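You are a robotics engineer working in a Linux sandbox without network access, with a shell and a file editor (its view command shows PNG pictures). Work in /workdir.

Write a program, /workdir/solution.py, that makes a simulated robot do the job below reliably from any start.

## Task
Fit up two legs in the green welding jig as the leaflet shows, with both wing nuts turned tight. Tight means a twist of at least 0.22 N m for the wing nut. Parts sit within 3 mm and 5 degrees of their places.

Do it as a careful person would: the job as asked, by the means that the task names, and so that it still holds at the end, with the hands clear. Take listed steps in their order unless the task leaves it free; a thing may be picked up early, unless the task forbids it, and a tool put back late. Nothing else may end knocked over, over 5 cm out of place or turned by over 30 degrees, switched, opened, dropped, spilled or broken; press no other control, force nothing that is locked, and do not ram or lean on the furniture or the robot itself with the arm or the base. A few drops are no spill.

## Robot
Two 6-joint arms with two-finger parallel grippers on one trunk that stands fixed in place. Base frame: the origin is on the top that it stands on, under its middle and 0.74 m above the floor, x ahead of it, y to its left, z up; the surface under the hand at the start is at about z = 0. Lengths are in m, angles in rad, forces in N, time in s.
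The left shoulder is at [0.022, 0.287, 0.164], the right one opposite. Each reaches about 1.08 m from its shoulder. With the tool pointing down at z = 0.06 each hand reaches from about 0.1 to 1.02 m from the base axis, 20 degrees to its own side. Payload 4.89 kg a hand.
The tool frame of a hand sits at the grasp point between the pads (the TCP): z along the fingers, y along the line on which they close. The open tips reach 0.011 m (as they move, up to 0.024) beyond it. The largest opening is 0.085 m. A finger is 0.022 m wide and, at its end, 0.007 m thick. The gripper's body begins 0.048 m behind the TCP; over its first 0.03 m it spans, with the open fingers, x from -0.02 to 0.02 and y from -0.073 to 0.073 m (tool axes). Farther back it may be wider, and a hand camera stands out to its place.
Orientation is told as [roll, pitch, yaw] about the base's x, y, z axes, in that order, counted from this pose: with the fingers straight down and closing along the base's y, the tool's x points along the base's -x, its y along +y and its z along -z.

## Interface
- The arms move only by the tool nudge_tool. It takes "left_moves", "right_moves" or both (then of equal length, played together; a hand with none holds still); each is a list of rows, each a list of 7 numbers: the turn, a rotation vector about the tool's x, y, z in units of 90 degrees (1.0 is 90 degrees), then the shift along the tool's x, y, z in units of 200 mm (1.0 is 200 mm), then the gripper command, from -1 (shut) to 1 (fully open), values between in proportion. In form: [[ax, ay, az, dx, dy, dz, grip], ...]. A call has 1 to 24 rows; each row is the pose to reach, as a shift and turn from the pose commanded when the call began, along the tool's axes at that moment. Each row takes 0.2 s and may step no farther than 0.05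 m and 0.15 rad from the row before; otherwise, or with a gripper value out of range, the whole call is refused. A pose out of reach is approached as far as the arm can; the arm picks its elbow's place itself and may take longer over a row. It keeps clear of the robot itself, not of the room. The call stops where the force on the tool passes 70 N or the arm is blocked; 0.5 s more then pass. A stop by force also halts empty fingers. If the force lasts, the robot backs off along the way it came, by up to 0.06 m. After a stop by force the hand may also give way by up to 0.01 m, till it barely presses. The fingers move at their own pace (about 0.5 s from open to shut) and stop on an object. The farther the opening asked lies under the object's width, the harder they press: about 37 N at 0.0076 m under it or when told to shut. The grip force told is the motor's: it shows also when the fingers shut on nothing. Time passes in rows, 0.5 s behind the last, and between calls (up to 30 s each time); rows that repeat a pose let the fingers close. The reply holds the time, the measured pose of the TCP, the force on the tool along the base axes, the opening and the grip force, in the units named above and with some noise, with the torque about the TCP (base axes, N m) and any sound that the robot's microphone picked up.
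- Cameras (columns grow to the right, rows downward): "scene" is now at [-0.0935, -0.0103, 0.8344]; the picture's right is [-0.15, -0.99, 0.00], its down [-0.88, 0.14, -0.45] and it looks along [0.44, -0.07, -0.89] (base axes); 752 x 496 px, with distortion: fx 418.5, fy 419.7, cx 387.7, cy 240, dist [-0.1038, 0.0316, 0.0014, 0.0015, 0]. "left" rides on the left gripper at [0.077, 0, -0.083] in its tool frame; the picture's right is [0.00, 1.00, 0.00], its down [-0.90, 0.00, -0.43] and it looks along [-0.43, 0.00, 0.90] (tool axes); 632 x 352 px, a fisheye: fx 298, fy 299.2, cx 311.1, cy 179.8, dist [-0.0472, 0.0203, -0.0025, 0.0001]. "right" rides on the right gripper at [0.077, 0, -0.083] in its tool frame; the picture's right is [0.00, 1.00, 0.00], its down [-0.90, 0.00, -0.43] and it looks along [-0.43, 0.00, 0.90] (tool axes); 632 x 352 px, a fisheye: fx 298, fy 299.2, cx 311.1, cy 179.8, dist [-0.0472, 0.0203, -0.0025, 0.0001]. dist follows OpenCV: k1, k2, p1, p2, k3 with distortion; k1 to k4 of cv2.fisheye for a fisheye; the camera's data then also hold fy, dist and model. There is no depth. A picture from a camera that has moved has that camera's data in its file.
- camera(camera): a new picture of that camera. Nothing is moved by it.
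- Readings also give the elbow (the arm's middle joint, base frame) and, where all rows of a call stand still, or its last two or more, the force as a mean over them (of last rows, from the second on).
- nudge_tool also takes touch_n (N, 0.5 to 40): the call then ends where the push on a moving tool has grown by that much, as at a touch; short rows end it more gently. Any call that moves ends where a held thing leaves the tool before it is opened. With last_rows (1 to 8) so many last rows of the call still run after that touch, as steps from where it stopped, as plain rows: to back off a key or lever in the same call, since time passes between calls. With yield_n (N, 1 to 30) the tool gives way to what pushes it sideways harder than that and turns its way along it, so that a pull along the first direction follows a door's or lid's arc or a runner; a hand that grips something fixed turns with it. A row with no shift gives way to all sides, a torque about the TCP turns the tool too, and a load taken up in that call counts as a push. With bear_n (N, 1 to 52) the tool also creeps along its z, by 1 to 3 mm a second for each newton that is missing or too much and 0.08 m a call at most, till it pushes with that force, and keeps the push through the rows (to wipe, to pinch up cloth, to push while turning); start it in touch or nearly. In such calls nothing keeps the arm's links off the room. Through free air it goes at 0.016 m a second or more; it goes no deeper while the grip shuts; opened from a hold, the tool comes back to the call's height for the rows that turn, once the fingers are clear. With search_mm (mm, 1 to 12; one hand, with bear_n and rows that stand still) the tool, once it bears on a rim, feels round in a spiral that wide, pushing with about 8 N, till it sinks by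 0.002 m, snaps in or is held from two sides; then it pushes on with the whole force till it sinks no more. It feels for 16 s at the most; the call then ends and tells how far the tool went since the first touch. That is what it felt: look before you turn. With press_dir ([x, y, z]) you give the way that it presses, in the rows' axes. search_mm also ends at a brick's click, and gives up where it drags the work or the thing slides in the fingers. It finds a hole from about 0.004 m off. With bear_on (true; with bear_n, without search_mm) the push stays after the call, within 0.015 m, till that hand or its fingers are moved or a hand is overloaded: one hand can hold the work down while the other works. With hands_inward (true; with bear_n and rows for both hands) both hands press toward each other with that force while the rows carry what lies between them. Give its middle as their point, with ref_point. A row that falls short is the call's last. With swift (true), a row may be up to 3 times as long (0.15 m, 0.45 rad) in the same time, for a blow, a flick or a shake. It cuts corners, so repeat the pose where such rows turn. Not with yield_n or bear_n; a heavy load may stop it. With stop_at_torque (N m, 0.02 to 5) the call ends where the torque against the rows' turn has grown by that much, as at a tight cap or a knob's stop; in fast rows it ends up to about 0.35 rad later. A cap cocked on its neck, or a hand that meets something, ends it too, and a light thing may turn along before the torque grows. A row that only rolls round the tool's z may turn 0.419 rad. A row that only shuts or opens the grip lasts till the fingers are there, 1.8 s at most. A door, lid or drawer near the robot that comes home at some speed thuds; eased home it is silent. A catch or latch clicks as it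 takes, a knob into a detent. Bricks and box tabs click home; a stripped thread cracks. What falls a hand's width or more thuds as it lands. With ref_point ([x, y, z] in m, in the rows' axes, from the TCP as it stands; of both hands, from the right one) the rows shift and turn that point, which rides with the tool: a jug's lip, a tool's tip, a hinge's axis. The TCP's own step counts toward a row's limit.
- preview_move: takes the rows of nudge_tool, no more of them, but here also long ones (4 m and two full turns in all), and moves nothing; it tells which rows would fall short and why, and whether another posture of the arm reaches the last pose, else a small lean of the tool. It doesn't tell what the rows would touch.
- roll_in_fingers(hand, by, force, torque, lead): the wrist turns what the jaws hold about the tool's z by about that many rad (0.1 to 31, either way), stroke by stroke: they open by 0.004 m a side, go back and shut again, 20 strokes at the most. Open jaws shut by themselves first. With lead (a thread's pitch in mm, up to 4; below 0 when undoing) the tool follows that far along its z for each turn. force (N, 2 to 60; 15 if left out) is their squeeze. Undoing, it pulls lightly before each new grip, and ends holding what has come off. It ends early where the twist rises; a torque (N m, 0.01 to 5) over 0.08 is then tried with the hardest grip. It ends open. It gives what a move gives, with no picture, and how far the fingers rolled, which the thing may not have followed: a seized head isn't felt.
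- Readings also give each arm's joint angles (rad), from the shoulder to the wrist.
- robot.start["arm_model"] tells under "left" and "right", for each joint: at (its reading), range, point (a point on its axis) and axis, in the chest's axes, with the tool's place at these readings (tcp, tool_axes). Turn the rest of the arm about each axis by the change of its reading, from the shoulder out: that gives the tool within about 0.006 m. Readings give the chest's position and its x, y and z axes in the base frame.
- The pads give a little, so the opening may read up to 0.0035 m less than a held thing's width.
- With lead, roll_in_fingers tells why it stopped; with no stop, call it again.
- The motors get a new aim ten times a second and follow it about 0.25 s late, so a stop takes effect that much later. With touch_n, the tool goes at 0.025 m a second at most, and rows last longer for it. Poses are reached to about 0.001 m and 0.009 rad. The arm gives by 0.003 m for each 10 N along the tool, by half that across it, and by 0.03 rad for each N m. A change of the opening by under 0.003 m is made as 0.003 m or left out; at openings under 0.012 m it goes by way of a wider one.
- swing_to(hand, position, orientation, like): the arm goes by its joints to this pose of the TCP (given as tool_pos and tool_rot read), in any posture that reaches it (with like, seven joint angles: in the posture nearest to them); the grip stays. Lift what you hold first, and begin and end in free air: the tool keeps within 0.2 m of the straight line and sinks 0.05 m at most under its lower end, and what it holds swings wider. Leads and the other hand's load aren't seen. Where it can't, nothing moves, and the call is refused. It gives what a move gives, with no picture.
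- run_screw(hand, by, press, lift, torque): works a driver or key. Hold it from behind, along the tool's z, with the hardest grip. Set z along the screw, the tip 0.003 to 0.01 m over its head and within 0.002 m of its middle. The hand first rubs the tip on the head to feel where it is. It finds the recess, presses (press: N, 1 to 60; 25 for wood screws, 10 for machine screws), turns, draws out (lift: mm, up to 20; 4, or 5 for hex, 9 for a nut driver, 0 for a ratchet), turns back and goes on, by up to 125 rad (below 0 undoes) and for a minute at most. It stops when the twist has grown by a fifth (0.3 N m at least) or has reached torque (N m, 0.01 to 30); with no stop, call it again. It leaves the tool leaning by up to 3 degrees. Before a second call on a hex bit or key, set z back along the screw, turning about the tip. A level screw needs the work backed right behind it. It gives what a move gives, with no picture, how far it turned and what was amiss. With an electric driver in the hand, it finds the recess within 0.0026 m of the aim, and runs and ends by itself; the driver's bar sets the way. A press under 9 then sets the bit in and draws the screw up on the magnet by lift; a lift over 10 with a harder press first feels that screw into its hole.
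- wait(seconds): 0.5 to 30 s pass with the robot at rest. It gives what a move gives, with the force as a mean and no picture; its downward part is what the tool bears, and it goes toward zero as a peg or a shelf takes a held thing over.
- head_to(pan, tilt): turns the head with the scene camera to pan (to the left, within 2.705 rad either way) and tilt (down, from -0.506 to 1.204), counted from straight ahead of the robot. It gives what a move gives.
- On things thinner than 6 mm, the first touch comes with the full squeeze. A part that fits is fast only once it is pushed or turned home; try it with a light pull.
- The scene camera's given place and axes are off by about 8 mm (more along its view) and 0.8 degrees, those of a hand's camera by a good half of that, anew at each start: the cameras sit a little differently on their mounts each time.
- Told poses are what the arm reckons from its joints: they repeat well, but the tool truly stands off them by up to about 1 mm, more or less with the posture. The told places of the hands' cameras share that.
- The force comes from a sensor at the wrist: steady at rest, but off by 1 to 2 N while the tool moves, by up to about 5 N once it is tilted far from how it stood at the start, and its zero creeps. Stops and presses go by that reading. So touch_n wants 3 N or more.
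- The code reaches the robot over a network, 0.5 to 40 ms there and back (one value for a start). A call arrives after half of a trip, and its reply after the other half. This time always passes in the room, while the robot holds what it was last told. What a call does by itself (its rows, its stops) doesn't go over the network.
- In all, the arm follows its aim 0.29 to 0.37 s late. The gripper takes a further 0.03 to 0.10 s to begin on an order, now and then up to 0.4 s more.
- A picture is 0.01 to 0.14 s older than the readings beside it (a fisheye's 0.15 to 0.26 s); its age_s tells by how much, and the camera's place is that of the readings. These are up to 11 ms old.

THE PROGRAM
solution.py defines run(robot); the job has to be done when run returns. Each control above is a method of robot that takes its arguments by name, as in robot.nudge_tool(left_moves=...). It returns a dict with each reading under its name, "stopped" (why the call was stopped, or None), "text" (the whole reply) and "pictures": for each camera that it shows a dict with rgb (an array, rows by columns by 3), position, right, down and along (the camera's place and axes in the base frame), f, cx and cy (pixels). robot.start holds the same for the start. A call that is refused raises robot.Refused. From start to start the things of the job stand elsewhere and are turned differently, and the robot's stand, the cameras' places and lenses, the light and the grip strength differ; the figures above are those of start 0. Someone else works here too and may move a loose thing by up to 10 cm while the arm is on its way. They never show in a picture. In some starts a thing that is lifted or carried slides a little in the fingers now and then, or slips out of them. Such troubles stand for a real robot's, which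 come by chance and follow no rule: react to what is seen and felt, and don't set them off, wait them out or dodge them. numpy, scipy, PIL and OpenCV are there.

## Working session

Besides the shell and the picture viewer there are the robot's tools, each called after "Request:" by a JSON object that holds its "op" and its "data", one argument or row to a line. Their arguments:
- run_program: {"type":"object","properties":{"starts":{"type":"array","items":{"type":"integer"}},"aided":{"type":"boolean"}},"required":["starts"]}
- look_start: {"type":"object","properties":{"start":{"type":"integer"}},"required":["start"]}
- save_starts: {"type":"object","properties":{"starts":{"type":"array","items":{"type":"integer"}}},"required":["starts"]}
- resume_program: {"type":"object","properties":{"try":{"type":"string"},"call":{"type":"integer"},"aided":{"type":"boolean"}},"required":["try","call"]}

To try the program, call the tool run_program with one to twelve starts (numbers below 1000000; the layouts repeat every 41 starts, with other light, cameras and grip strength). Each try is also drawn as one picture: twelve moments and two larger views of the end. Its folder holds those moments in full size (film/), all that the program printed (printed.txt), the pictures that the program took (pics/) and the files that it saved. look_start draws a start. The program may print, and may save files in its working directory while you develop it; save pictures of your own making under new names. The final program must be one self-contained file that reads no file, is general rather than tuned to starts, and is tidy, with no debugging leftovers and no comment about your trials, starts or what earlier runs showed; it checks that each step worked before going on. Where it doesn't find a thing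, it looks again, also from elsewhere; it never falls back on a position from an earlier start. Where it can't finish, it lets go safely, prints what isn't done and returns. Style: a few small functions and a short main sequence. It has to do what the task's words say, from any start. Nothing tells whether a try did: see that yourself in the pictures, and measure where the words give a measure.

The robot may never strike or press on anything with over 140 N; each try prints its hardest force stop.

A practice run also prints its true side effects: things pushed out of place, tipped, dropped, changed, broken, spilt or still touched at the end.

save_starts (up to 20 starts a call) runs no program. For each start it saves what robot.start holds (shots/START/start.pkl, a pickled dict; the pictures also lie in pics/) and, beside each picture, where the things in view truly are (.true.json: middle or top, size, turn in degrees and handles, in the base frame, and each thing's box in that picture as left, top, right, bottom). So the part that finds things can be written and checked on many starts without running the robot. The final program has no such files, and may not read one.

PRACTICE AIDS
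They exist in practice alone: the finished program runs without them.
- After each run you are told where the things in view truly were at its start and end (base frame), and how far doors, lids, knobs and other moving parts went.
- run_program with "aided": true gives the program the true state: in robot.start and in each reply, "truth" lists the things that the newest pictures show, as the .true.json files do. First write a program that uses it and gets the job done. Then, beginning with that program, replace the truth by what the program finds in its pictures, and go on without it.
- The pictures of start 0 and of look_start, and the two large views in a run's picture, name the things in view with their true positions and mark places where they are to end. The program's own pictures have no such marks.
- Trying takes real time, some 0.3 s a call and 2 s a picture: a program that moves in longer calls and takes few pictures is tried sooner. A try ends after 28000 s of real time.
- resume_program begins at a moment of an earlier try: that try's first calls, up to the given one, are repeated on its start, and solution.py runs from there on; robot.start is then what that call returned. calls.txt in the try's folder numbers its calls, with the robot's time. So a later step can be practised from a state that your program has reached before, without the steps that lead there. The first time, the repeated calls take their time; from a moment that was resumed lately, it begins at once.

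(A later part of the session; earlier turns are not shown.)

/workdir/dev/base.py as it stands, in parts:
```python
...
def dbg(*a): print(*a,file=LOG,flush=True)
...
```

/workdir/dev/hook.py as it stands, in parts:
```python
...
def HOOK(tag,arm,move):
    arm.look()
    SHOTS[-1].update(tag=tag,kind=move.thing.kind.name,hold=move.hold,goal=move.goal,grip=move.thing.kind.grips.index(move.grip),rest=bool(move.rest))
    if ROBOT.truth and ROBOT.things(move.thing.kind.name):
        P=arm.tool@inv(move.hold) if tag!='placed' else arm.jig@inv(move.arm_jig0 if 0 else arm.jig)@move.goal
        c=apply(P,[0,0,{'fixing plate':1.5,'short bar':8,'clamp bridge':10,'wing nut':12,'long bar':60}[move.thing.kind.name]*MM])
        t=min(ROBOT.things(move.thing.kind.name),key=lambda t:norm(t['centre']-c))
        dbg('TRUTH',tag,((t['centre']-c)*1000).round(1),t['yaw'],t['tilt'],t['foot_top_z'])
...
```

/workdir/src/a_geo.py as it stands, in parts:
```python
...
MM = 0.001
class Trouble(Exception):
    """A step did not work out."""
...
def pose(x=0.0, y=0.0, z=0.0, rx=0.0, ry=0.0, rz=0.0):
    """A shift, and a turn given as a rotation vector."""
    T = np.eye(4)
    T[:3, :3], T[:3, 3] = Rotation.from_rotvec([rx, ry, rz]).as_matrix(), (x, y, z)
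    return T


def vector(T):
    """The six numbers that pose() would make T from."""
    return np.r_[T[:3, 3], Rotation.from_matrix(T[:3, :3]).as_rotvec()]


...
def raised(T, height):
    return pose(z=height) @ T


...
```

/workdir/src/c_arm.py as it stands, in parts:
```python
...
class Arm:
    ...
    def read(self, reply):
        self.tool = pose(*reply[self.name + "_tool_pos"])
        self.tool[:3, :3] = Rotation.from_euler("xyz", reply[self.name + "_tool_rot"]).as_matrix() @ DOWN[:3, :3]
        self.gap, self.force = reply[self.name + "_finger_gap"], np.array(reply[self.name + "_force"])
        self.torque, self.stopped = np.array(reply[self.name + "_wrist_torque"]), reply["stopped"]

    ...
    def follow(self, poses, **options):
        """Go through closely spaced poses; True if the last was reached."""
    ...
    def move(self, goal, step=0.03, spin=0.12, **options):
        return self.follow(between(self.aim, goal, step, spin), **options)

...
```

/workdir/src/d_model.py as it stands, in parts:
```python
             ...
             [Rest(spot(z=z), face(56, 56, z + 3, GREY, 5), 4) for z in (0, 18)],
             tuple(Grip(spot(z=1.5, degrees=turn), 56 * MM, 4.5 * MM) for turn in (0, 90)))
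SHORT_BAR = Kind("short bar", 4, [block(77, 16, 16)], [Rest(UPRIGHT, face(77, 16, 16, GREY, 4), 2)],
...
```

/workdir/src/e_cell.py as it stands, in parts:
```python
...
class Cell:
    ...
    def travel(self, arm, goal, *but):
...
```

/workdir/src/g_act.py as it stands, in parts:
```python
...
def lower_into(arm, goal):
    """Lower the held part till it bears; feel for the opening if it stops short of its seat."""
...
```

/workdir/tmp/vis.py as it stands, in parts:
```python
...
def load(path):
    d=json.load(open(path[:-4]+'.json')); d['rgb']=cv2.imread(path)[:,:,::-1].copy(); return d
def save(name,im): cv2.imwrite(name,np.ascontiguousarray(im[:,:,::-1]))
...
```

```bash
cd /workdir && cat src/f_plan.py src/g_act.py dev/base.py dev/hook.py build.sh
```

```text
# ---------------------------------------------------------------- choosing a grasp

TILTS = np.radians([0, 15, -15, 30, -30, 45, -45, 55, -55, 35, -35])
ELBOW_ROOM = 0.012


@dataclass(eq=False)
class Move:
    """An arm takes a thing, with the tool at `hold` in the thing's frame, and puts it at `goal`."""
    cost: float
    arm: Arm
    thing: Thing
    grip: Grip
    hold: np.ndarray
    goal: np.ndarray
    rest: Rest = None


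def opening(grip):
    return min(grip.width + ELBOW_ROOM, MAX_GAP)


def hover(T):
    return raised(T, 0.03) @ pose(z=-0.04)


def outer_balls(kind, hold):
    """Small balls all over a held thing, in the tool frame."""
    return np.vstack([placed(inv(hold) @ T, np.array(list(itertools.product(
        *(np.linspace(-h, h, int(h / 0.012) + 2) for h in half), [2 * MM])))) for T, half in kind.boxes])


def seated(tips, grip, poses):
    """From the finger tips' frame at the grip's point: the hold that bites deepest and stays off the table."""
    shifts = np.array([0, 2, -2, 4, -4, 6, -6]) * MM
    bites = np.full(len(shifts), grip.bite)
    for x, _, z, height in ((T @ tips)[2] for T in poses):
        bites = np.minimum(bites, (height - 1.2 * MM + shifts * x - 0.011 * abs(x)) / max(-z, 0.1))
    best = np.minimum(bites, 0.011 - abs(shifts)).argmax()
    return tips @ pose(shifts[best], 0, bites[best] - finger_reach(grip.width)), bites[best]


def strain(arm, T, gap, room):
    """What it costs to have the tool there: it grows with lean, reach and tightness; infinite if it doesn't fit."""
    spare = clearance(arm, T, gap, room)
    if spare < 0 or T[2, 2] > -0.55 or clearance(arm, hover(T), gap, room) < 0:
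        return np.inf
    failed = sum(apart(T, other) < 0.02 and norm(vector(inv(T) @ other)[3:]) < 0.1 for other in arm.blocked)
    return 1 + T[2, 2] + 0.7 * apart(T, pose(0.06, 0.42 * arm.side)) ** 3 + 1.5 * np.exp(-spare / 0.004) + failed


def moves(cell, thing, goals, in_jig):
    """All ways of taking the thing to one of the goals, the easiest first."""
    around, found = cell.room(thing), []
    there = Room([other for other in cell.things if other is not thing and other.kind is not JIG]) if in_jig else around
    for arm, grip, tilt, flip in itertools.product(cell.arms, thing.kind.grips, TILTS[:1 if in_jig else None], (0, pi)):
        frame = thing.pose @ grip.frame
        if abs(frame[2, 1]) > 0.3 or (in_jig and not grip.places):
            continue
        tips = inv(thing.pose) @ pose(*frame[:3, 3], rz=heading(frame)) @ pose(ry=tilt) @ DOWN @ pose(rz=flip)
        if strain(arm, thing.pose @ seated(tips, grip, [thing.pose])[0], opening(grip), around) == np.inf:
            continue
        for extra, goal in goals:
            hold, bite = seated(tips, grip, [thing.pose, goal])
            start, end = thing.pose @ hold, goal @ hold
            if bite < 1.5 * MM or abs(end[2, 1]) > 0.3 or end[2, 2] > (-0.98 if in_jig else -0.55):
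                continue
            cost = extra + strain(arm, start, opening(grip), around) + strain(arm, end, opening(grip), there)
            if in_jig and thing.kind is NUT and not can_turn(arm, end, there):
                continue
            if cost < np.inf:
                found.append(Move(cost + 0.1 * thing.kind.grips.index(grip), arm, thing, grip, hold, goal))
    return sorted(found, key=lambda move: move.cost + cell.doubt * cell.dice.random())


def can_turn(arm, T, room):
    """Whether the tool has room for a half turn clockwise from T."""
    return (abs(posture(arm.side, T)[0][5] - arm.side * pi) < JOINT_HIGH[5]
            and all(clearance(arm, T @ pose(rz=turn), 0.055, room) > 0.005 for turn in np.arange(7) * pi / 6))


def free_spots(cell, thing, stance):
    """Goals (extra cost, pose) on bare table for a thing that is to rest in this stance."""
    room, spots = cell.room(thing), []
    need = max(half.max() for _, half in thing.kind.boxes) + 0.02
    for x, y in itertools.product(np.arange(0.12, 0.58, 0.02), np.arange(-0.56, 0.57, 0.02)):
        ball = np.array([[x, y, 0.01, need]])
        spare = min(room.gap(ball), *(ball_gap(ball, arm.fixtures) - 0.08 for arm in cell.arms))
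        if spare > 0:
            spots.append((0.3 * apart(pose(x, y), thing.pose) + 0.5 * np.exp(-spare / 0.03), pose(x, y)))
    chosen = []
    for cost, T in sorted(spots, key=lambda item: item[0]):
        if len(chosen) < 8 and all(apart(T, other) > 0.1 for _, other in chosen):
            chosen.append((cost, T))
    return [(cost, T @ pose(rz=turn) @ stance) for cost, T in chosen for turn in np.arange(8) * pi / 4]


def ways(cell, thing, place, rests):
    """Moves that start the thing on its way into the jig, with a stop on the table in each of these rests."""
    if not rests:
        turns = 12 if thing.kind is NUT else thing.kind.rests[0].turns
        yield from moves(cell, thing, [(0, cell.arms[0].jig @ place @ pose(rz=2 * pi * k / turns))
                                       for k in range(turns)], True)
        return
    start, tried = thing.pose, []
    for move in moves(cell, thing, free_spots(cell, thing, rests[0].pose), False):
        if not any(move.goal is goal for goal in tried):
            tried.append(move.goal)
            thing.pose = move.goal
            onward = next(ways(cell, thing, place, rests[1:]), None)
            thing.pose = start
            if onward:
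                yield replace(move, cost=move.cost + onward.cost, rest=rests[0])


def next_move(cell, things, place):
    """The easiest next move for one of the things; it has a rest if it ends on the table."""
    found = []
    for stops in range(3):
        for thing in things:
            if stops < 2 or thing.rest.pose[2, 2] < 0.5:
                found += itertools.islice(ways(cell, thing, place, [thing.rest, thing.kind.rests[0]][2 - stops:]), 4)
        if found and min(move.cost for move in found) < 1.0 + 0.6 * stops:
            break
    for move in sorted(found, key=lambda move: move.cost + cell.doubt * cell.dice.random()):
        if cell.route(move.arm, move.arm.park, hover(move.thing.pose @ move.hold)):
            return move
    raise Trouble("no way to take it was found")


# ---------------------------------------------------------------- handling the parts

def vantage(cell, arm, point, near):
    """A pose from which the hand's camera sees the point well, turned much like `near`."""
    room, poses = cell.room(), []
    for lean, way, turn in itertools.product((0, 0.3, 0.55), *[np.arange(8) * pi / 4] * 2):
        T = pose(*point, lean * np.cos(way), lean * np.sin(way)) @ pose(rz=heading(near) + turn) @ DOWN
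        poses.append((lean + 0.05 * norm(vector(inv(near) @ T)[3:]), T @ pose(-0.04, 0, -0.11)))
    for _, T in sorted(poses, key=lambda item: item[0]):
        if clearance(arm, T, arm.opening, room) > 0.008 and cell.route(arm, arm.aim, T) and cell.route(arm, T, near):
            return T
    raise Trouble("it cannot be looked at")


def measure(thing, views):
    """Find the thing again close to where it was."""
    edges, was = thing.rest.edges, thing.pose @ inv(thing.rest.pose)
    x, y = was[:2, 3]
    found = detect(views, edges, heading(was) + np.arange(-0.4, 0.41, 0.04), (x - .02, x + .02, y - .02, y + .02), MM)
    if not found:
        raise Trouble("it is not where it was")
    score, T = found[0]
    n, support = fit_edges(views, edges, lambda n, v: inv(v.pose) @ T @ pose(*n[:3], rz=n[3]),
                           np.array([0.002, 0.002, 0.0002, 0.05]), (4, 2))
    thing.pose = T @ pose(n[0], n[1], rz=n[3]) @ thing.rest.pose
    dbg('MEASURE', thing.kind.name, round(score, 2), round(support, 2), n * 1000, vector(inv(was) @ thing.pose @ inv(thing.rest.pose)) * 1000)
    if support < 0.5 or apart(T, was) > 0.008:
        raise Trouble("it is not where it was")


def take(cell, move):
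    """Look at the thing, grasp it and lift it."""
    arm, thing = move.arm, move.thing
    arm.opening = opening(move.grip)
    top = apply(thing.pose @ inv(thing.rest.pose), thing.rest.edges[:, :3].mean(0))
    above = hover(thing.pose @ move.hold)
    views = [cell.view_from(arm, vantage(cell, arm, top, above)), cell.view_from(arm, above)]
    measure(thing, views)
    goal = thing.pose @ move.hold
    if not (arm.move(raised(goal, 0.03)) and arm.move(goal, step=0.004, touch_n=6)):
        arm.blocked.append(goal)
        raise Trouble("the fingers met something on the way down")
    arm.grip(0)
    if abs(arm.gap - move.grip.width) > 3 * MM:
        raise Trouble("the fingers did not close on it")
    x, _, z, _, lean, _ = vector(inv(goal) @ arm.tool)
    move.hold = move.hold @ pose(x, 0, z, ry=lean)
    arm.load = outer_balls(thing.kind, move.hold)
    HOOK('gripped', arm, move)
    if not (arm.move(raised(goal, 0.03), step=0.008) and arm.move(hover(goal))):
        raise Trouble("it slipped from the fingers")


def let_go(arm, spread=5 * MM):
    arm.grip(min(arm.gap + spread, MAX_GAP))
    arm.load = EMPTY
    arm.follow(between(arm.aim, raised(arm.aim, 0.03), 0.01) + between(raised(arm.aim, 0.03), hover(arm.aim)))


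def set_down(cell, move):
    """Put the held thing on the table."""
    arm, goal = move.arm, move.goal @ move.hold
    cell.travel(arm, hover(goal), move.thing)
    HOOK('hover', arm, move)
    arm.move(raised(goal, 0.03))
    arm.move(raised(goal, 0.008), step=0.005, touch_n=5)
    arm.move(raised(goal, -0.003), step=0.0015, touch_n=3)
    dbg('SET', vector(inv(goal) @ arm.tool) * 1000)
    if abs(arm.tool[2, 3] - goal[2, 3]) > 4 * MM:
        raise Trouble("it did not come to rest on the table")
    let_go(arm, ELBOW_ROOM)
    move.thing.pose, move.thing.rest = move.goal, move.rest


def lower_into(arm, goal):
    """Lower the held part till it bears; feel for the opening if it stops short of its seat."""
    if arm.move(raised(goal, 0.002), step=0.003, touch_n=10):
        arm.move(raised(goal, -0.003), step=0.0015, touch_n=4)
    dbg('LOWER', vector(inv(goal) @ arm.tool) * 1000, arm.force)
    for width in (3, 5):
        if arm.tool[2, 3] > goal[2, 3] + 1.3 * MM:
            arm.follow([arm.aim] * 2, bear_n=10, search_mm=width)
            dbg('SEARCH', vector(inv(goal) @ arm.tool) * 1000, arm.force)
    if abs(arm.tool[2, 3] - goal[2, 3]) > 1.5 * MM:
        raise Trouble("it did not go home")


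def screw_down(arm, seat):
    """Turn the nut in the fingers clockwise, by half turns, until it is tight."""
    start = arm.aim
    for _ in range(24):
        near = arm.tool[2, 3] < seat[2, 3] + 1.6 * MM
        count = 48 if near else 12
        free = arm.follow([arm.aim @ pose(z=0.000625 * k / count, rz=pi * k / count) for k in range(1, count + 1)],
                          stop_at_torque=0.3)
        dbg('TURN', free, (arm.tool[2, 3] - seat[2, 3]) * 1000, arm.torque, arm.force, arm.gap)
        if not free:
            arm.rest()
            return
        arm.grip(0.052)
        start = raised(start, -0.000625)
        arm.follow([start @ pose(rz=pi * k / 8) for k in range(7, -1, -1)])
        arm.grip(0)
    raise Trouble("the nut did not get tight")


def fit(cell, move):
    """Put the held part in its place in the jig."""
    arm, thing = move.arm, move.thing
    place = arm.jig @ inv(cell.arms[0].jig) @ move.goal
    seat = place @ move.hold
    cell.travel(arm, raised(seat, 0.067 - place[2, 3]), thing)
    HOOK('hover', arm, move)
    if thing.kind is NUT:
        lower_into(arm, raised(seat, 0.008))
        screw_down(arm, seat)
    else:
        lower_into(arm, seat)
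    let_go(arm)
    HOOK('placed', arm, move)
    thing.pose = place
    cell.things.remove(thing)
    cell.fitted.append(thing)


def do_step(cell, kind, place):
    things = [thing for thing in cell.things if thing.kind is kind]
    if not things:
        raise Trouble("none was found")
    for _ in range(4):
        move = next_move(cell, things, place)
        dbg('MOVE', kind.name, move.arm.name, kind.grips.index(move.grip), round(move.cost, 2), vector(move.thing.pose)[:3], move.rest and vector(move.goal)[:3], (move.thing.pose @ move.hold)[:3, 2])
        take(cell, move)
        if not move.rest:
            return fit(cell, move)
        set_down(cell, move)
        things = [move.thing]
    raise Trouble("it could not be brought to the jig")


def run(robot):
    robot = SPY(robot)
    cell = Cell(robot)
    cell.survey()
    for kind, place in STEPS:
        for attempt in range(3):
            try:
                do_step(cell, kind, place)
                break
            except Trouble as trouble:
                print(f"{kind.name}: {trouble}")
                dbg('TROUBLE', kind.name, trouble)
                for arm in cell.arms:
                    if arm.away:
                        let_go(arm, ELBOW_ROOM)
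                cell.doubt += 0.1
                cell.survey()
        else:
            break
    for arm in cell.arms:
        cell.travel(arm, arm.park)
    FINISH(cell)


import pickle, functools
np.set_printoptions(precision=4,suppress=True,linewidth=170)
LOG=open('dev.txt','w')
def dbg(*a): print(*a,file=LOG,flush=True)
class Spy:
    def __init__(s,r): s.r=r; s.start=r.start; s.Refused=r.Refused; s.truth=r.start.get('truth'); s.n=0; s.last=r.start
    def __getattr__(s,name):
        def call(**kw):
            rep=getattr(s.r,name)(**kw); s.n+=1
            if rep.get('truth'): s.truth=rep['truth']
            if 't' in rep:
                s.last=rep
                side='left' if 'left_moves' in kw or kw.get('hand')=='left' else 'right' if 'right_moves' in kw or kw.get('hand')=='right' else getattr(s,'side','left')
                s.side=side
                extra=[l for l in rep['text'].split('\n') if not l.startswith(('t:','left_','right_','chest','head pan','left joints','right joints'))]
                dbg(f"#{s.n} t{rep['t']} {name[:5]} {side[0]}",len(kw.get(side+'_moves',[])),{k:v for k,v in kw.items() if 'moves' not in k} or '',rep[side+'_tool_pos'],rep[side+'_tool_rot'],'F',rep[side+'_force'],'T',rep[side+'_wrist_torque'],'gap',rep[side+'_finger_gap'],rep[side+'_grasp_force'],*extra)
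            elif name=='preview_move': dbg(f'#{s.n} preview',rep['text'][:160])
            else: dbg(f'#{s.n}',name,kw)
            return rep
        return call
    def things(s,name): return [t for t in s.truth if t['name']==name]
SHOTS=[]
def SPY(robot):
    global ROBOT
    ROBOT=Spy(robot)
    old=Arm.look
    def look(a):
        v=old(a); SHOTS.append(dict(tag='look',n=ROBOT.n,arm=a.name,tool=a.tool,gap=a.gap,pic=v.lens,truth=ROBOT.truth)); return v
    Arm.look=look
    return ROBOT
def HOOK(tag,arm,move):
    arm.look()
    SHOTS[-1].update(tag=tag,kind=move.thing.kind.name,hold=move.hold,goal=move.goal,grip=move.thing.kind.grips.index(move.grip),rest=bool(move.rest))
    if ROBOT.truth and ROBOT.things(move.thing.kind.name):
        P=arm.tool@inv(move.hold) if tag!='placed' else arm.jig@inv(move.arm_jig0 if 0 else arm.jig)@move.goal
        c=apply(P,[0,0,{'fixing plate':1.5,'short bar':8,'clamp bridge':10,'wing nut':12,'long bar':60}[move.thing.kind.name]*MM])
        t=min(ROBOT.things(move.thing.kind.name),key=lambda t:norm(t['centre']-c))
        dbg('TRUTH',tag,((t['centre']-c)*1000).round(1),t['yaw'],t['tilt'],t['foot_top_z'])
def FINISH(cell):
    ROBOT.camera(camera='scene')
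    pickle.dump((SHOTS,{a.name:(a.lens_error,a.jig) for a in cell.arms}),open('log.pkl','wb'))
    print('fitted',len(cell.fitted),'t',ROBOT.last['t'],'calls',ROBOT.n)
#!/bin/bash
cd /workdir; cat src/*.py $@ > solution.py; python3 -m py_compile solution.py && wc -l solution.py
```

View /workdir/start0/pics/000_scene.png

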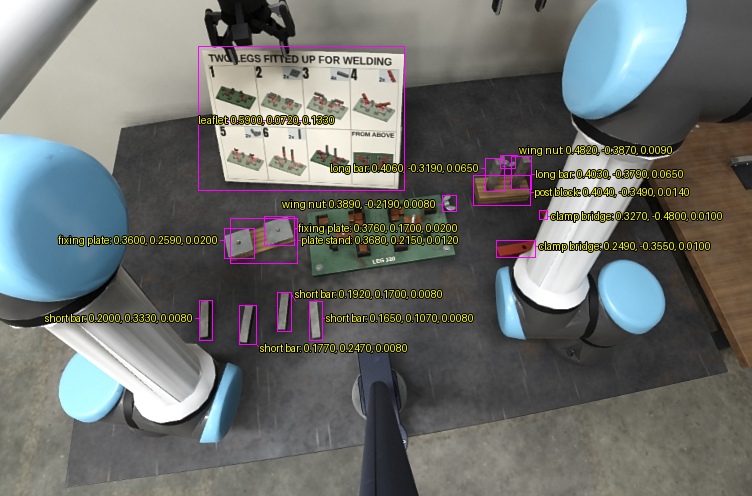

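```bash
cd /workdir && ls runs runs/013_start8 tmp && grep -v '^#\|^FOUND' runs/013_start8/dev.txt | head -80
```

```text
runs:
002_start1
005_start0
006_start0
007_start0
008_start0
009_start1
009_start12
009_start16
009_start27
009_start5
009_start6
009_start7
009_start9
010_start8
011_start8
012_start8
013_start8

runs/013_start8:
calls.txt
dev.txt
film
film.png
log.pkl
pics
printed.txt
solution.py

tmp:
a.png
b.png
ba.py
c.png
calib.pkl
calib.py
cams0.pkl
crops.py
det.py
dev.txt
fix0.npy
lay.png
lay.py
m.py
meas.py
mont.py
p1.txt
p2.txt
plan.py
pv.py
pv2.py
sc0.png
sc1.png
sc2.png
sc3.png
sc4.png
sc5.png
sc6.png
survey.py
sv.py
t.py
vis.py
CAL left 0.8370419 0.9049623164782156 [-4.0949  6.8238  0.9117 -8.5591 -0.3417 -5.1375 12.1346 -4.1592 -1.1881]
CAL right 0.80779237 0.9201191337058175 [ 5.661   0.3528  0.5036 -2.5367  6.1179  3.127   3.7944  9.431   0.1401]
MOVE fixing plate left 1 0.3 [0.3931 0.3587 0.018 ] None [-0.  0. -1.]
MEASURE fixing plate 0.91 1.0 [-0.2685  0.2653 -0.0274 -2.1233] [-0.2685  0.2653  0.      0.      0.     -2.1233]
TRUTH gripped [-0.6  0.2  0.5] -73.0 0 [0.018, 0.021]
TRUTH hover [ 0.1 -0.2  0.3] -90.0 0 [0.067, 0.07]
LOWER [ 0.1929  0.4255 -0.5    -2.      0.0036 -1.3918] [-0.5  0.   0.5]
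TRUTH placed [-0.7  0.2  0.5] -90.0 0 [0.024, 0.027]
MOVE fixing plate left 1 0.38 [0.4195 0.2725 0.018 ] None [-0.  0. -1.]
MEASURE fixing plate 0.85 0.92 [-0.2344  0.3518 -0.0242 -0.1061] [-0.2344  0.3518  0.      0.      0.     -0.1061]
TRUTH gripped [-0.2  0.3  0.5] -73.0 0 [0.018, 0.021]
TRUTH hover [ 0.1  0.8 -0.8] 0.0 0 [0.067, 0.07]
LOWER [ -0.5819   0.5345 -31.9     -3.9972   2.0053  -2.7767] [-0.4 -0.1 -1.1]
SEARCH [-0.5831 -0.4655  0.1    -5.9916 -7.0074  2.3835] [ 1.2 -6.7  6.9]
TRUTH placed [-0.5  1.2  0.5] 0.0 0 [0.024, 0.027]
MOVE short bar left 0 0.09 [0.1708 0.1448 0.    ] None [-0.  0. -1.]
MEASURE short bar 0.89 0.92 [-0.3782  0.3716  0.0046 -2.8407] [-0.3782  0.3716  0.      0.      0.     -2.8407]
TRUTH gripped [-0.6  0.2 -0. ] -119.0 90 [0.0, 0.016]
TRUTH hover [-1.2  0.7  0.1] -90.0 90 [0.067, 0.083]
LOWER [-0.2537  0.7493 -0.2013 -0.0018 -1.      0.4046] [ 0.1  0.  -0.4]
TRUTH placed [-1.5  0.2  0. ] -90.0 90 [0.024, 0.04]
MOVE short bar left 0 0.15 [0.3698 0.2053 0.    ] None [ 0.  0. -1.]
MEASURE short bar 0.92 0.98 [-0.0747 -0.0247  0.0179 -2.2752] [-0.0747 -0.0247  0.      0.      0.     -2.2752]
TRUTH gripped [-0.7  0.4 -0. ] -80.0 90 [0.0, 0.016]
TRUTH hover [-0.2  0.5  0.3] 0.0 90 [0.067, 0.083]
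LOWER [ 0.0233  0.1409 -0.1999  1.9982  0.0111  0.6082] [-0.1 -0.6 -0.9]
TRUTH placed [-0.7  0.   0. ] 0.0 90 [0.024, 0.04]
MOVE short bar right 0 0.94 [0.2885 0.3852 0.    ] None [-0.  0. -1.]
MEASURE short bar 0.91 0.98 [-0.2294 -0.0946  0.0114 -0.4584] [ 0.0437 -1.0566  0.      0.      0.     -0.4584]
TRUTH gripped [-0.6  0.2 -0. ] -106.0 90 [0.0, 0.016]
TRUTH hover [-0.7 -0.5 -1.9] -90.0 90 [0.064, 0.081]
LOWER [ 0.4885  0.8302 -2.5    -0.0011 -5.0014 -0.4525] [ 0.2 -0.1 -1.3]
SEARCH [-0.4118  2.5301 -2.3    16.9999  0.0558  6.7326] [ 0.6  1.1 -0.3]
SEARCH [  0.3883   1.9302  -1.6     26.1217   8.6406 -27.5678] [ 3.3 14.   2.7]
TROUBLE short bar it did not go home
MOVE short bar left 0 0.36 [0.2359 0.2454 0.    ] [0.38 0.56 0.  ] [-0.2554 -0.0422 -0.9659]
MEASURE short bar 0.9 0.93 [ 0.4626 -0.0223 -0.0014 -2.0183] [ 0.4626 -0.0223  0.      0.      0.     -2.0183]
TRUTH gripped [-1.4 -0.5  0.1] -81.0 90 [0.0, 0.016]
TRUTH hover [-0.4  0.2 -0.1] -135.0 90 [0.068, 0.084]
SET [ 0.1741 -0.4243 -0.2535 -1.9495 -3.0002  0.1848]
MOVE short bar left 0 0.14 [0.38 0.56 0.  ] None [ 0. -0. -1.]
MEASURE short bar 0.91 0.96 [-0.4309 -0.1214  0.003   1.8336] [-1.138   0.5857  0.      0.      0.      1.8336]
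TRUTH gripped [ 0.4 -0.2 -0. ] -135.0 90 [0.0, 0.016]
TRUTH hover [ 0.2 -0.1 -0.1] 90.0 90 [0.065, 0.081]
LOWER [ -0.1832   0.1489 -16.0997   1.9984  -0.0002  -0.7807] [ 0.9 -0.7 -0.8]
SEARCH [ -3.2819   0.3526 -15.5935  -3.0186   6.9819  12.4151] [ 1.5 -2.   3.3]
SEARCH [  1.2231   3.2472 -14.8025   2.0018   5.9988  -1.7867] [-0.5  1.   6.1]
TROUBLE short bar it did not go home
TROUBLE short bar none was found
```

```bash
cd /workdir/tmp && cat vis.py | head -60; cat crops.py | head -30; cat > m.py <<'E'
import sys,pickle,numpy as np,cv2
sys.path.insert(0,'..')
from PIL import Image
S,cal=pickle.load(open('../runs/013_start8/log.pkl','rb'))
sel=[s for s in S if s['tag']!='look']
print([(i,s['tag'],s['kind'][:5]) for i,s in enumerate(sel)])
ims=[sel[i]['pic']['rgb'] for i in (1,2,7,8,13,11)]
Image.fromarray(np.vstack([np.hstack(ims[i:i+2]) for i in (0,2,4)])).save('a.png')
E
python3 m.py
```

```text
import numpy as np, cv2, json, pickle
from scipy.spatial.transform import Rotation as Rot
class Cam:
    def __init__(s,pic,fix=np.zeros(6)):
        s.pic=pic; s.rgb=pic['rgb']
        R=np.array([pic['right'],pic['down'],pic['along']]).T
        u,_,vt=np.linalg.svd(R); R=u@vt
        s.p=np.array(pic['position'])+R@fix[:3]; s.R=R@Rot.from_rotvec(fix[3:6]).as_matrix()
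        s.f=np.array([pic['f'],pic['fy']]); s.c=np.array([pic['cx'],pic['cy']]); s.k=pic['dist']; s.fish=pic['model']=='fisheye'
        if len(fix)>6: s.f=s.f*(1+fix[6]); s.c=s.c+fix[7:9]
    def proj(s,P):
        q=(np.asarray(P)-s.p)@s.R; k=s.k
        if s.fish:
            r=np.hypot(q[...,0],q[...,1])+1e-12; t=np.arctan2(r,q[...,2]); t2=t*t
            d=t*(1+t2*(k[0]+t2*(k[1]+t2*(k[2]+t2*k[3]))))
            return q[...,:2]*(d/r)[...,None]*s.f+s.c
        x,y=q[...,0]/q[...,2],q[...,1]/q[...,2]; r2=x*x+y*y; g=1+r2*(k[0]+r2*(k[1]+r2*k[4]))
        return np.stack([x*g+2*k[2]*x*y+k[3]*(r2+2*x*x),y*g+k[2]*(r2+2*y*y)+2*k[3]*x*y],-1)*s.f+s.c
    def ray(s,uv):
        K=np.array([[s.f[0],0,s.c[0]],[0,s.f[1],s.c[1]],[0,0,1]]); uv=np.array(uv,float).reshape(-1,1,2)
        q=(cv2.fisheye.undistortPoints(uv,K,np.array(s.k)) if s.fish else cv2.undistortPoints(uv,K,np.array(s.k))).reshape(-1,2)
        d=np.c_[q,np.ones(len(q))]@s.R.T; return d/np.linalg.norm(d,axis=1)[:,None]
    def ortho(s,c,z,half=(0.1,0.18),res=0.00025,yaw=0):
        a=np.arange(half[0],-half[0],-res); b=np.arange(half[1],-half[1],-res)
        A,B=np.meshgrid(a,b,indexing='ij'); co,si=np.cos(yaw),np.sin(yaw)
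        uv=s.proj(np.stack([c[0]+co*A-si*B,c[1]+si*A+co*B,A*0+z],-1)).astype(np.float32)
        return cv2.remap(s.rgb,uv[...,0],uv[...,1],cv2.INTER_CUBIC)
def load(path):
    d=json.load(open(path[:-4]+'.json')); d['rgb']=cv2.imread(path)[:,:,::-1].copy(); return d
def save(name,im): cv2.imwrite(name,np.ascontiguousarray(im[:,:,::-1]))
def plane(cam,o,U,V,ur,vr,res=0.0001,gain=1.0,grid=5):
    "rectify onto the plane o+u*U+v*V (mm ranges), v up, with a grid of dots"
    u=np.arange(ur[0]/1000,ur[1]/1000,res); v=np.arange(vr[1]/1000,vr[0]/1000,-res)
    uv=cam.proj(np.array(o)+u[None,:,None]*np.array(U)+v[:,None,None]*np.array(V)).astype(np.float32)
    im=cv2.remap(cam.rgb,uv[...,0],uv[...,1],cv2.INTER_CUBIC)
    im=(255*(im/255.)**(1/gain)).astype(np.uint8)
    for a in range(int(np.ceil(ur[0]/grid))*grid,ur[1],grid):
        for b in range(int(np.ceil(vr[0]/grid))*grid,vr[1],grid):
            cv2.circle(im,(int((a-ur[0])/1000/res),int((vr[1]-b)/1000/res)),1,(0,255,255),-1)
        if a%10==0: cv2.putText(im,str(a),(int((a-ur[0])/1000/res)-8,12),0,0.4,(255,255,0),1)
    for b in range(int(np.ceil(vr[0]/10))*10,vr[1],10): cv2.putText(im,str(b),(0,int((vr[1]-b)/1000/res)+4),0,0.4,(255,255,0),1)
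    return im
def tile(ims,cols):
    h=max(i.shape[0] for i in ims);w=max(i.shape[1] for i in ims)
    ims=[np.pad(i,((0,h-i.shape[0]),(0,w-i.shape[1]),(0,0))) for i in ims]
    while len(ims)%cols: ims.append(ims[0]*0)
    return np.vstack([np.hstack(ims[k:k+cols]) for k in range(0,len(ims),cols)])
import sys; sys.path.insert(0,'/workdir')
from solution import *
from vis import tile,save
cal=pickle.load(open('calib.pkl','rb'))
def views(s):
    f=f'../runs/009_start{s}/log.pkl'; log,jig,truth=pickle.load(open(f,'rb')); V=[]
    for l in log[1:]:
        b=hand_balls(l[3]); b=b[b[:,2]>-0.075]
        V.append(View(l[4],cal[f,l[1]][0],np.c_[apply(l[2],b[:,:3]),b[:,3]]))
    return V,truth,cal[f,'left'][1],log
if __name__=='__main__':
    ims=[]
    for s in sys.argv[2:]:
        V,truth,J,_=views(s)
        t=[t for t in truth if t['name']==sys.argv[1]][0]; c=np.array(t['centre'])
        ok=[v for v in V if v.shows(v.pixels(apply(inv(v.pose),c)))]
        ok.sort(key=lambda v:norm(v.pose[:3,3]-c))
        for v in ok[:6]:
            p=v.pixels(apply(inv(v.pose),c)); h=int(max(t['size'])*.6*300/norm(v.pose[:3,3]-c))+10
            im=cv2.getRectSubPix(v.lens['rgb'],(2*h,2*h),tuple(map(float,p))); ims.append(cv2.resize(im,(260,260),interpolation=cv2.INTER_CUBIC))
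        while len(ims)%6: ims.append(ims[0]*0)
    save('a.png',tile(ims,6))
[(0, 'gripped', 'fixin'), (1, 'hover', 'fixin'), (2, 'placed', 'fixin'), (3, 'gripped', 'fixin'), (4, 'hover', 'fixin'), (5, 'placed', 'fixin'), (6, 'gripped', 'short'), (7, 'hover', 'short'), (8, 'placed', 'short'), (9, 'gripped', 'short'), (10, 'hover', 'short'), (11, 'placed', 'short'), (12, 'gripped', 'short'), (13, 'hover', 'short'), (14, 'gripped', 'short'), (15, 'hover', 'short'), (16, 'gripped', 'short'), (17, 'hover', 'short')]
```

View /workdir/tmp/a.png

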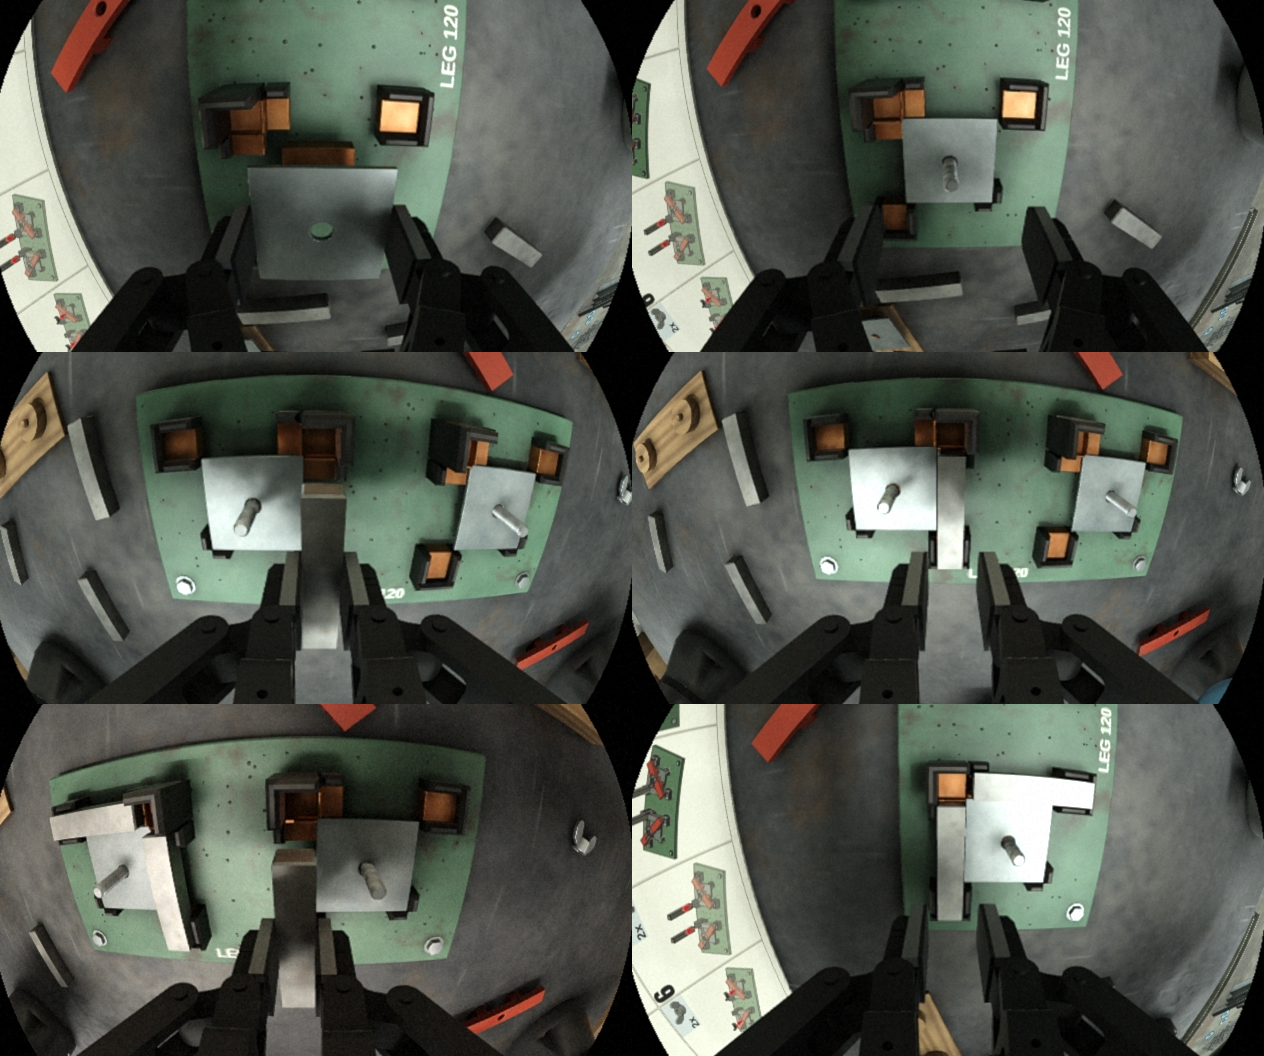

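```bash
cd /workdir/tmp && cat > m.py <<'E'
import sys,pickle,numpy as np,cv2
sys.path.insert(0,'..')
from PIL import Image
S,cal=pickle.load(open('../runs/013_start8/log.pkl','rb'))
sel=[s for s in S if s['tag']!='look']
ims=[cv2.resize((255*(sel[i]['pic']['rgb'][120:340,255:375]/255.)**0.7).astype(np.uint8),None,fx=3,fy=3,interpolation=cv2.INTER_CUBIC) for i in (12,13,6,7)]
im=np.hstack(ims)
for r in range(0,im.shape[0],30): im[r,::6]=(255,255,0)
Image.fromarray(im).save('a.png')
E
python3 m.py; grep -n -B12 -A14 'TRUTH hover \[-0.7 -0.5 -1.9' ../runs/013_start8/dev.txt | cut -c1-220
```

```text
200-MEASURE short bar 0.91 0.98 [-0.2294 -0.0946  0.0114 -0.4584] [ 0.0437 -1.0566  0.      0.      0.     -0.4584]
201-#158 t280.6 nudge r 2  [0.2892, 0.3867, 0.0584] [0.002, 0.0, 2.866] F [0.3, 0.4, 0.2] T [-0.07, 0.04, -0.01] gap 0.0279 0.0
202-#159 t282.9 nudge r 8 {'touch_n': 6} [0.2892, 0.3857, 0.0289] [0.0, 0.0, 2.866] F [0.5, 0.2, -0.2] T [-0.05, 0.07, 0.02] gap 0.0279 0.1
203-#160 t284.2 nudge r 2  [0.2891, 0.3857, 0.0289] [0.002, 0.0, 2.866] F [0.9, -0.2, 0.0] T [-0.02, 0.11, 0.01] gap 0.016 44.5
204-#161 t285.2 wait r 0 {'seconds': 0.5} [0.2891, 0.3857, 0.0289] [0.002, 0.0, 2.866] F [0.9, 0.0, 0.2] T [-0.04, 0.11, 0.03] gap 0.016 43.9
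205-#162 camera {'camera': 'right'}
206-TRUTH gripped [-0.6  0.2 -0. ] -106.0 90 [0.0, 0.016]
207-#163 t286.7 nudge r 4  [0.2891, 0.3862, 0.0592] [0.0, 0.0, 2.866] F [0.0, 0.0, -2.3] T [0.0, -0.03, -0.01] gap 0.016 43.5
208-#164 t287.8 nudge r 2  [0.2888, 0.3857, 0.0985] [0.002, 0.0, 2.866] F [0.2, 0.1, -1.5] T [-0.02, 0.0, -0.02] gap 0.016 43.5
209-#165 t291.3 nudge r 14  [0.3301, -0.0384, 0.0962] [0.004, 0.002, -3.142] F [0.5, 0.1, -1.0] T [0.0, 0.06, 0.01] gap 0.016 43.7
210-#166 t292.3 wait r 0 {'seconds': 0.5} [0.3302, -0.0385, 0.0958] [0.002, 0.0, -3.14] F [0.8, -0.1, -1.4] T [0.02, 0.11, 0.0] gap 0.016 43.6
211-#167 camera {'camera': 'right'}
212:TRUTH hover [-0.7 -0.5 -1.9] -90.0 90 [0.064, 0.081]
213-#168 t295.9 nudge r 14 {'touch_n': 10} [0.3321, -0.0394, 0.0553] [0.0, -0.002, -3.142] F [-0.1, -3.8, 1.4] T [-0.17, 0.1, 0.05] gap 0.016 44.3
214-#169 t297.0 nudge r 4 {'touch_n': 4} [0.3321, -0.0394, 0.0554] [0.0, -0.005, -3.141] F [0.2, -0.1, -1.3] T [-0.04, 0.0, 0.03] gap 0.016 44.4 stopped in row 3 (right hand): the force on the tool changed by as much as 
215-LOWER [ 0.4885  0.8302 -2.5    -0.0011 -5.0014 -0.4525] [ 0.2 -0.1 -1.3]
216-#170 t302.3 nudge r 2 {'bear_n': 10, 'search_mm': 3} [0.3312, -0.0411, 0.0552] [-0.017, 0.0, 3.135] F [0.6, 1.1, -0.3] T [-0.03, 0.13, -0.01] gap 0.016 44.0 the right tool went since the first touch: [-0.0008, -0.001
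217-SEARCH [-0.4118  2.5301 -2.3    16.9999  0.0558  6.7326] [ 0.6  1.1 -0.3]
218-#171 t319.6 nudge r 2 {'bear_n': 10, 'search_mm': 5} [0.332, -0.0405, 0.0545] [-0.026, 0.009, -3.114] F [3.3, 14.0, 2.7] T [0.33, 0.15, -0.61] gap 0.0163 44.0 the right tool went since the first touch: [0.0007, 0.000
219-SEARCH [  0.3883   1.9302  -1.6     26.1217   8.6406 -27.5678] [ 3.3 14.   2.7]
220-TROUBLE short bar it did not go home
221-#172 t321.7 nudge r 2  [0.332, -0.0405, 0.0545] [-0.026, 0.009, -3.122] F [0.1, -0.1, -0.4] T [0.01, 0.0, 0.0] gap 0.0286 0.0
222-#173 t323.5 nudge r 6  [0.3306, -0.0438, 0.1219] [-0.007, 0.007, -3.093] F [0.7, 0.5, 0.0] T [-0.07, 0.07, -0.02] gap 0.0286 0.0
223-#174 t329.0 nudge r 24  [0.4464, -0.3687, 0.3693] [0.002, -0.004, 0.803] F [0.4, 0.0, -0.3] T [-0.01, 0.06, -0.01] gap 0.0286 0.2
224-#175 t331.1 nudge r 7  [0.4197, -0.4697, 0.3709] [-0.003, -0.003, 0.0] F [0.5, 0.1, -0.2] T [-0.03, 0.07, 0.0] gap 0.0286 0.1
225-#176 t334.0 nudge l 10  [0.4208, 0.2998, 0.3293] [0.0, 0.0, 0.002] F [-0.1, -0.1, -0.1] T [0.03, 0.0, 0.01] gap 0.0 32.6
226-#177 t335.0 wait l 0 {'seconds': 0.5} [0.4207, 0.3, 0.3295] [0.0, 0.0, 0.002] F [0.0, -0.5, -0.4] T [0.08, 0.01, 0.0] gap 0.0 32.5
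```

View /workdir/tmp/a.png

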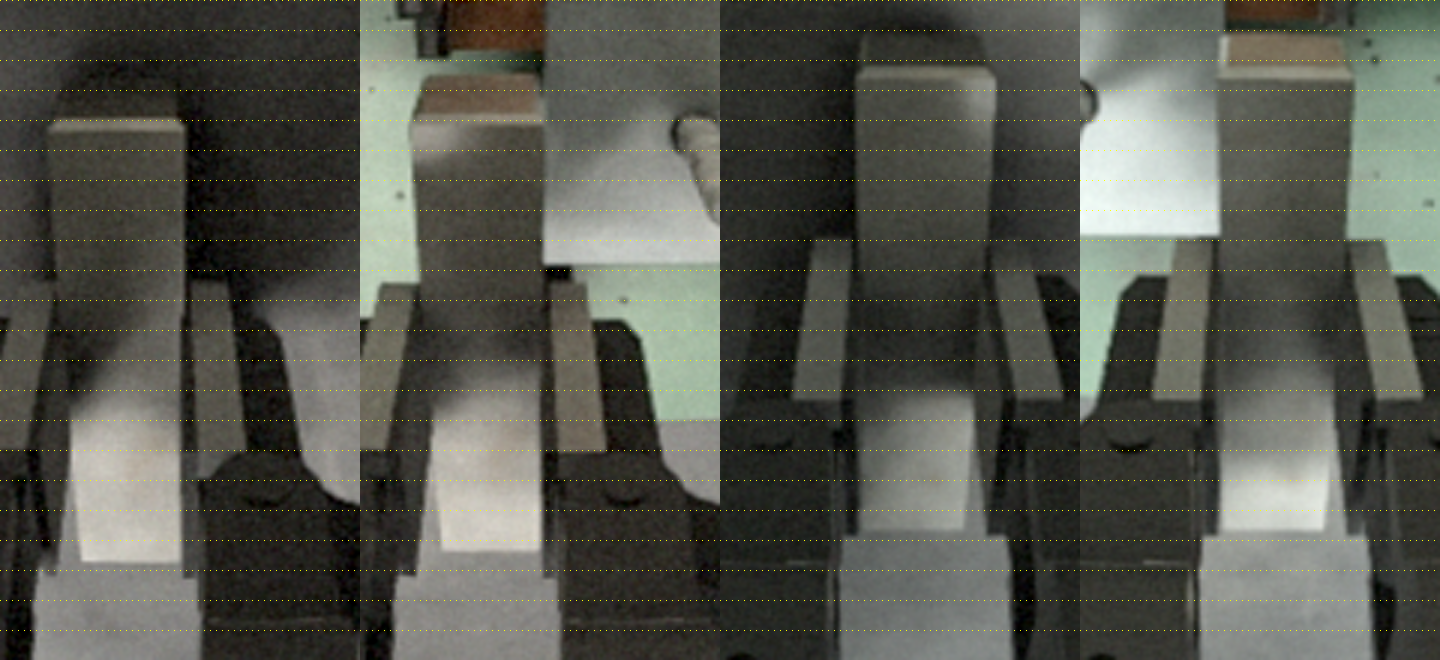

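```bash
cd /workdir
python3 - <<'E'
import re
p='src/g_act.py'; s=open(p).read()
a=s.index('def lower_into'); b=s.index('def screw_down')
s=s[:a]+'''def lower_into(arm, goal):
    """Lower the held part till it bears; feel for the opening if it stops short of its seat."""
    arm.move(raised(goal, -0.002), step=0.002, touch_n=8)
    dbg('LOWER', vector(inv(goal) @ arm.tool) * 1000, arm.force)
    for feel in ({"yield_n": 3}, {"search_mm": 3}, {"search_mm": 5}):
        arm.follow([arm.aim] * 3, bear_n=8, **feel)
        dbg('BEAR', feel, vector(inv(goal) @ arm.tool) * 1000, arm.force)
        if abs(arm.tool[2, 3] - goal[2, 3]) < 1.5 * MM:
            return
    raise Trouble("it did not go home")


'''+s[b:]
s=s.replace('''    seat = place @ move.hold
    cell.travel(arm, raised(seat, 0.067 - place[2, 3]), thing)
    HOOK('hover', arm, move)
''','''    cell.travel(arm, raised(place @ move.hold, 0.067 - place[2, 3]), thing)
    HOOK('hover', arm, move)
    seat = place @ move.hold
''')
open(p,'w').write(s)
p='src/d_model.py'; s=open(p).read()
s=s.replace("56 * MM, 4.5 * MM) for turn","56 * MM, 8 * MM) for turn")
open(p,'w').write(s)
p='dev/hook.py'; s=open(p).read()
s=s.replace("""t['foot_top_z'])
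""","""t['foot_top_z'])
        if tag=='hover' and abs(t['centre'][2]-c[2])>1.2*MM and norm(t['centre']-c)<0.015:
            dbg('SLID'); move.hold=inv(pose(*(t['centre']-c))@P)@arm.tool
""")
open(p,'w').write(s)
E
./build.sh dev/base.py dev/hook.py
```

```text
934 solution.py
```

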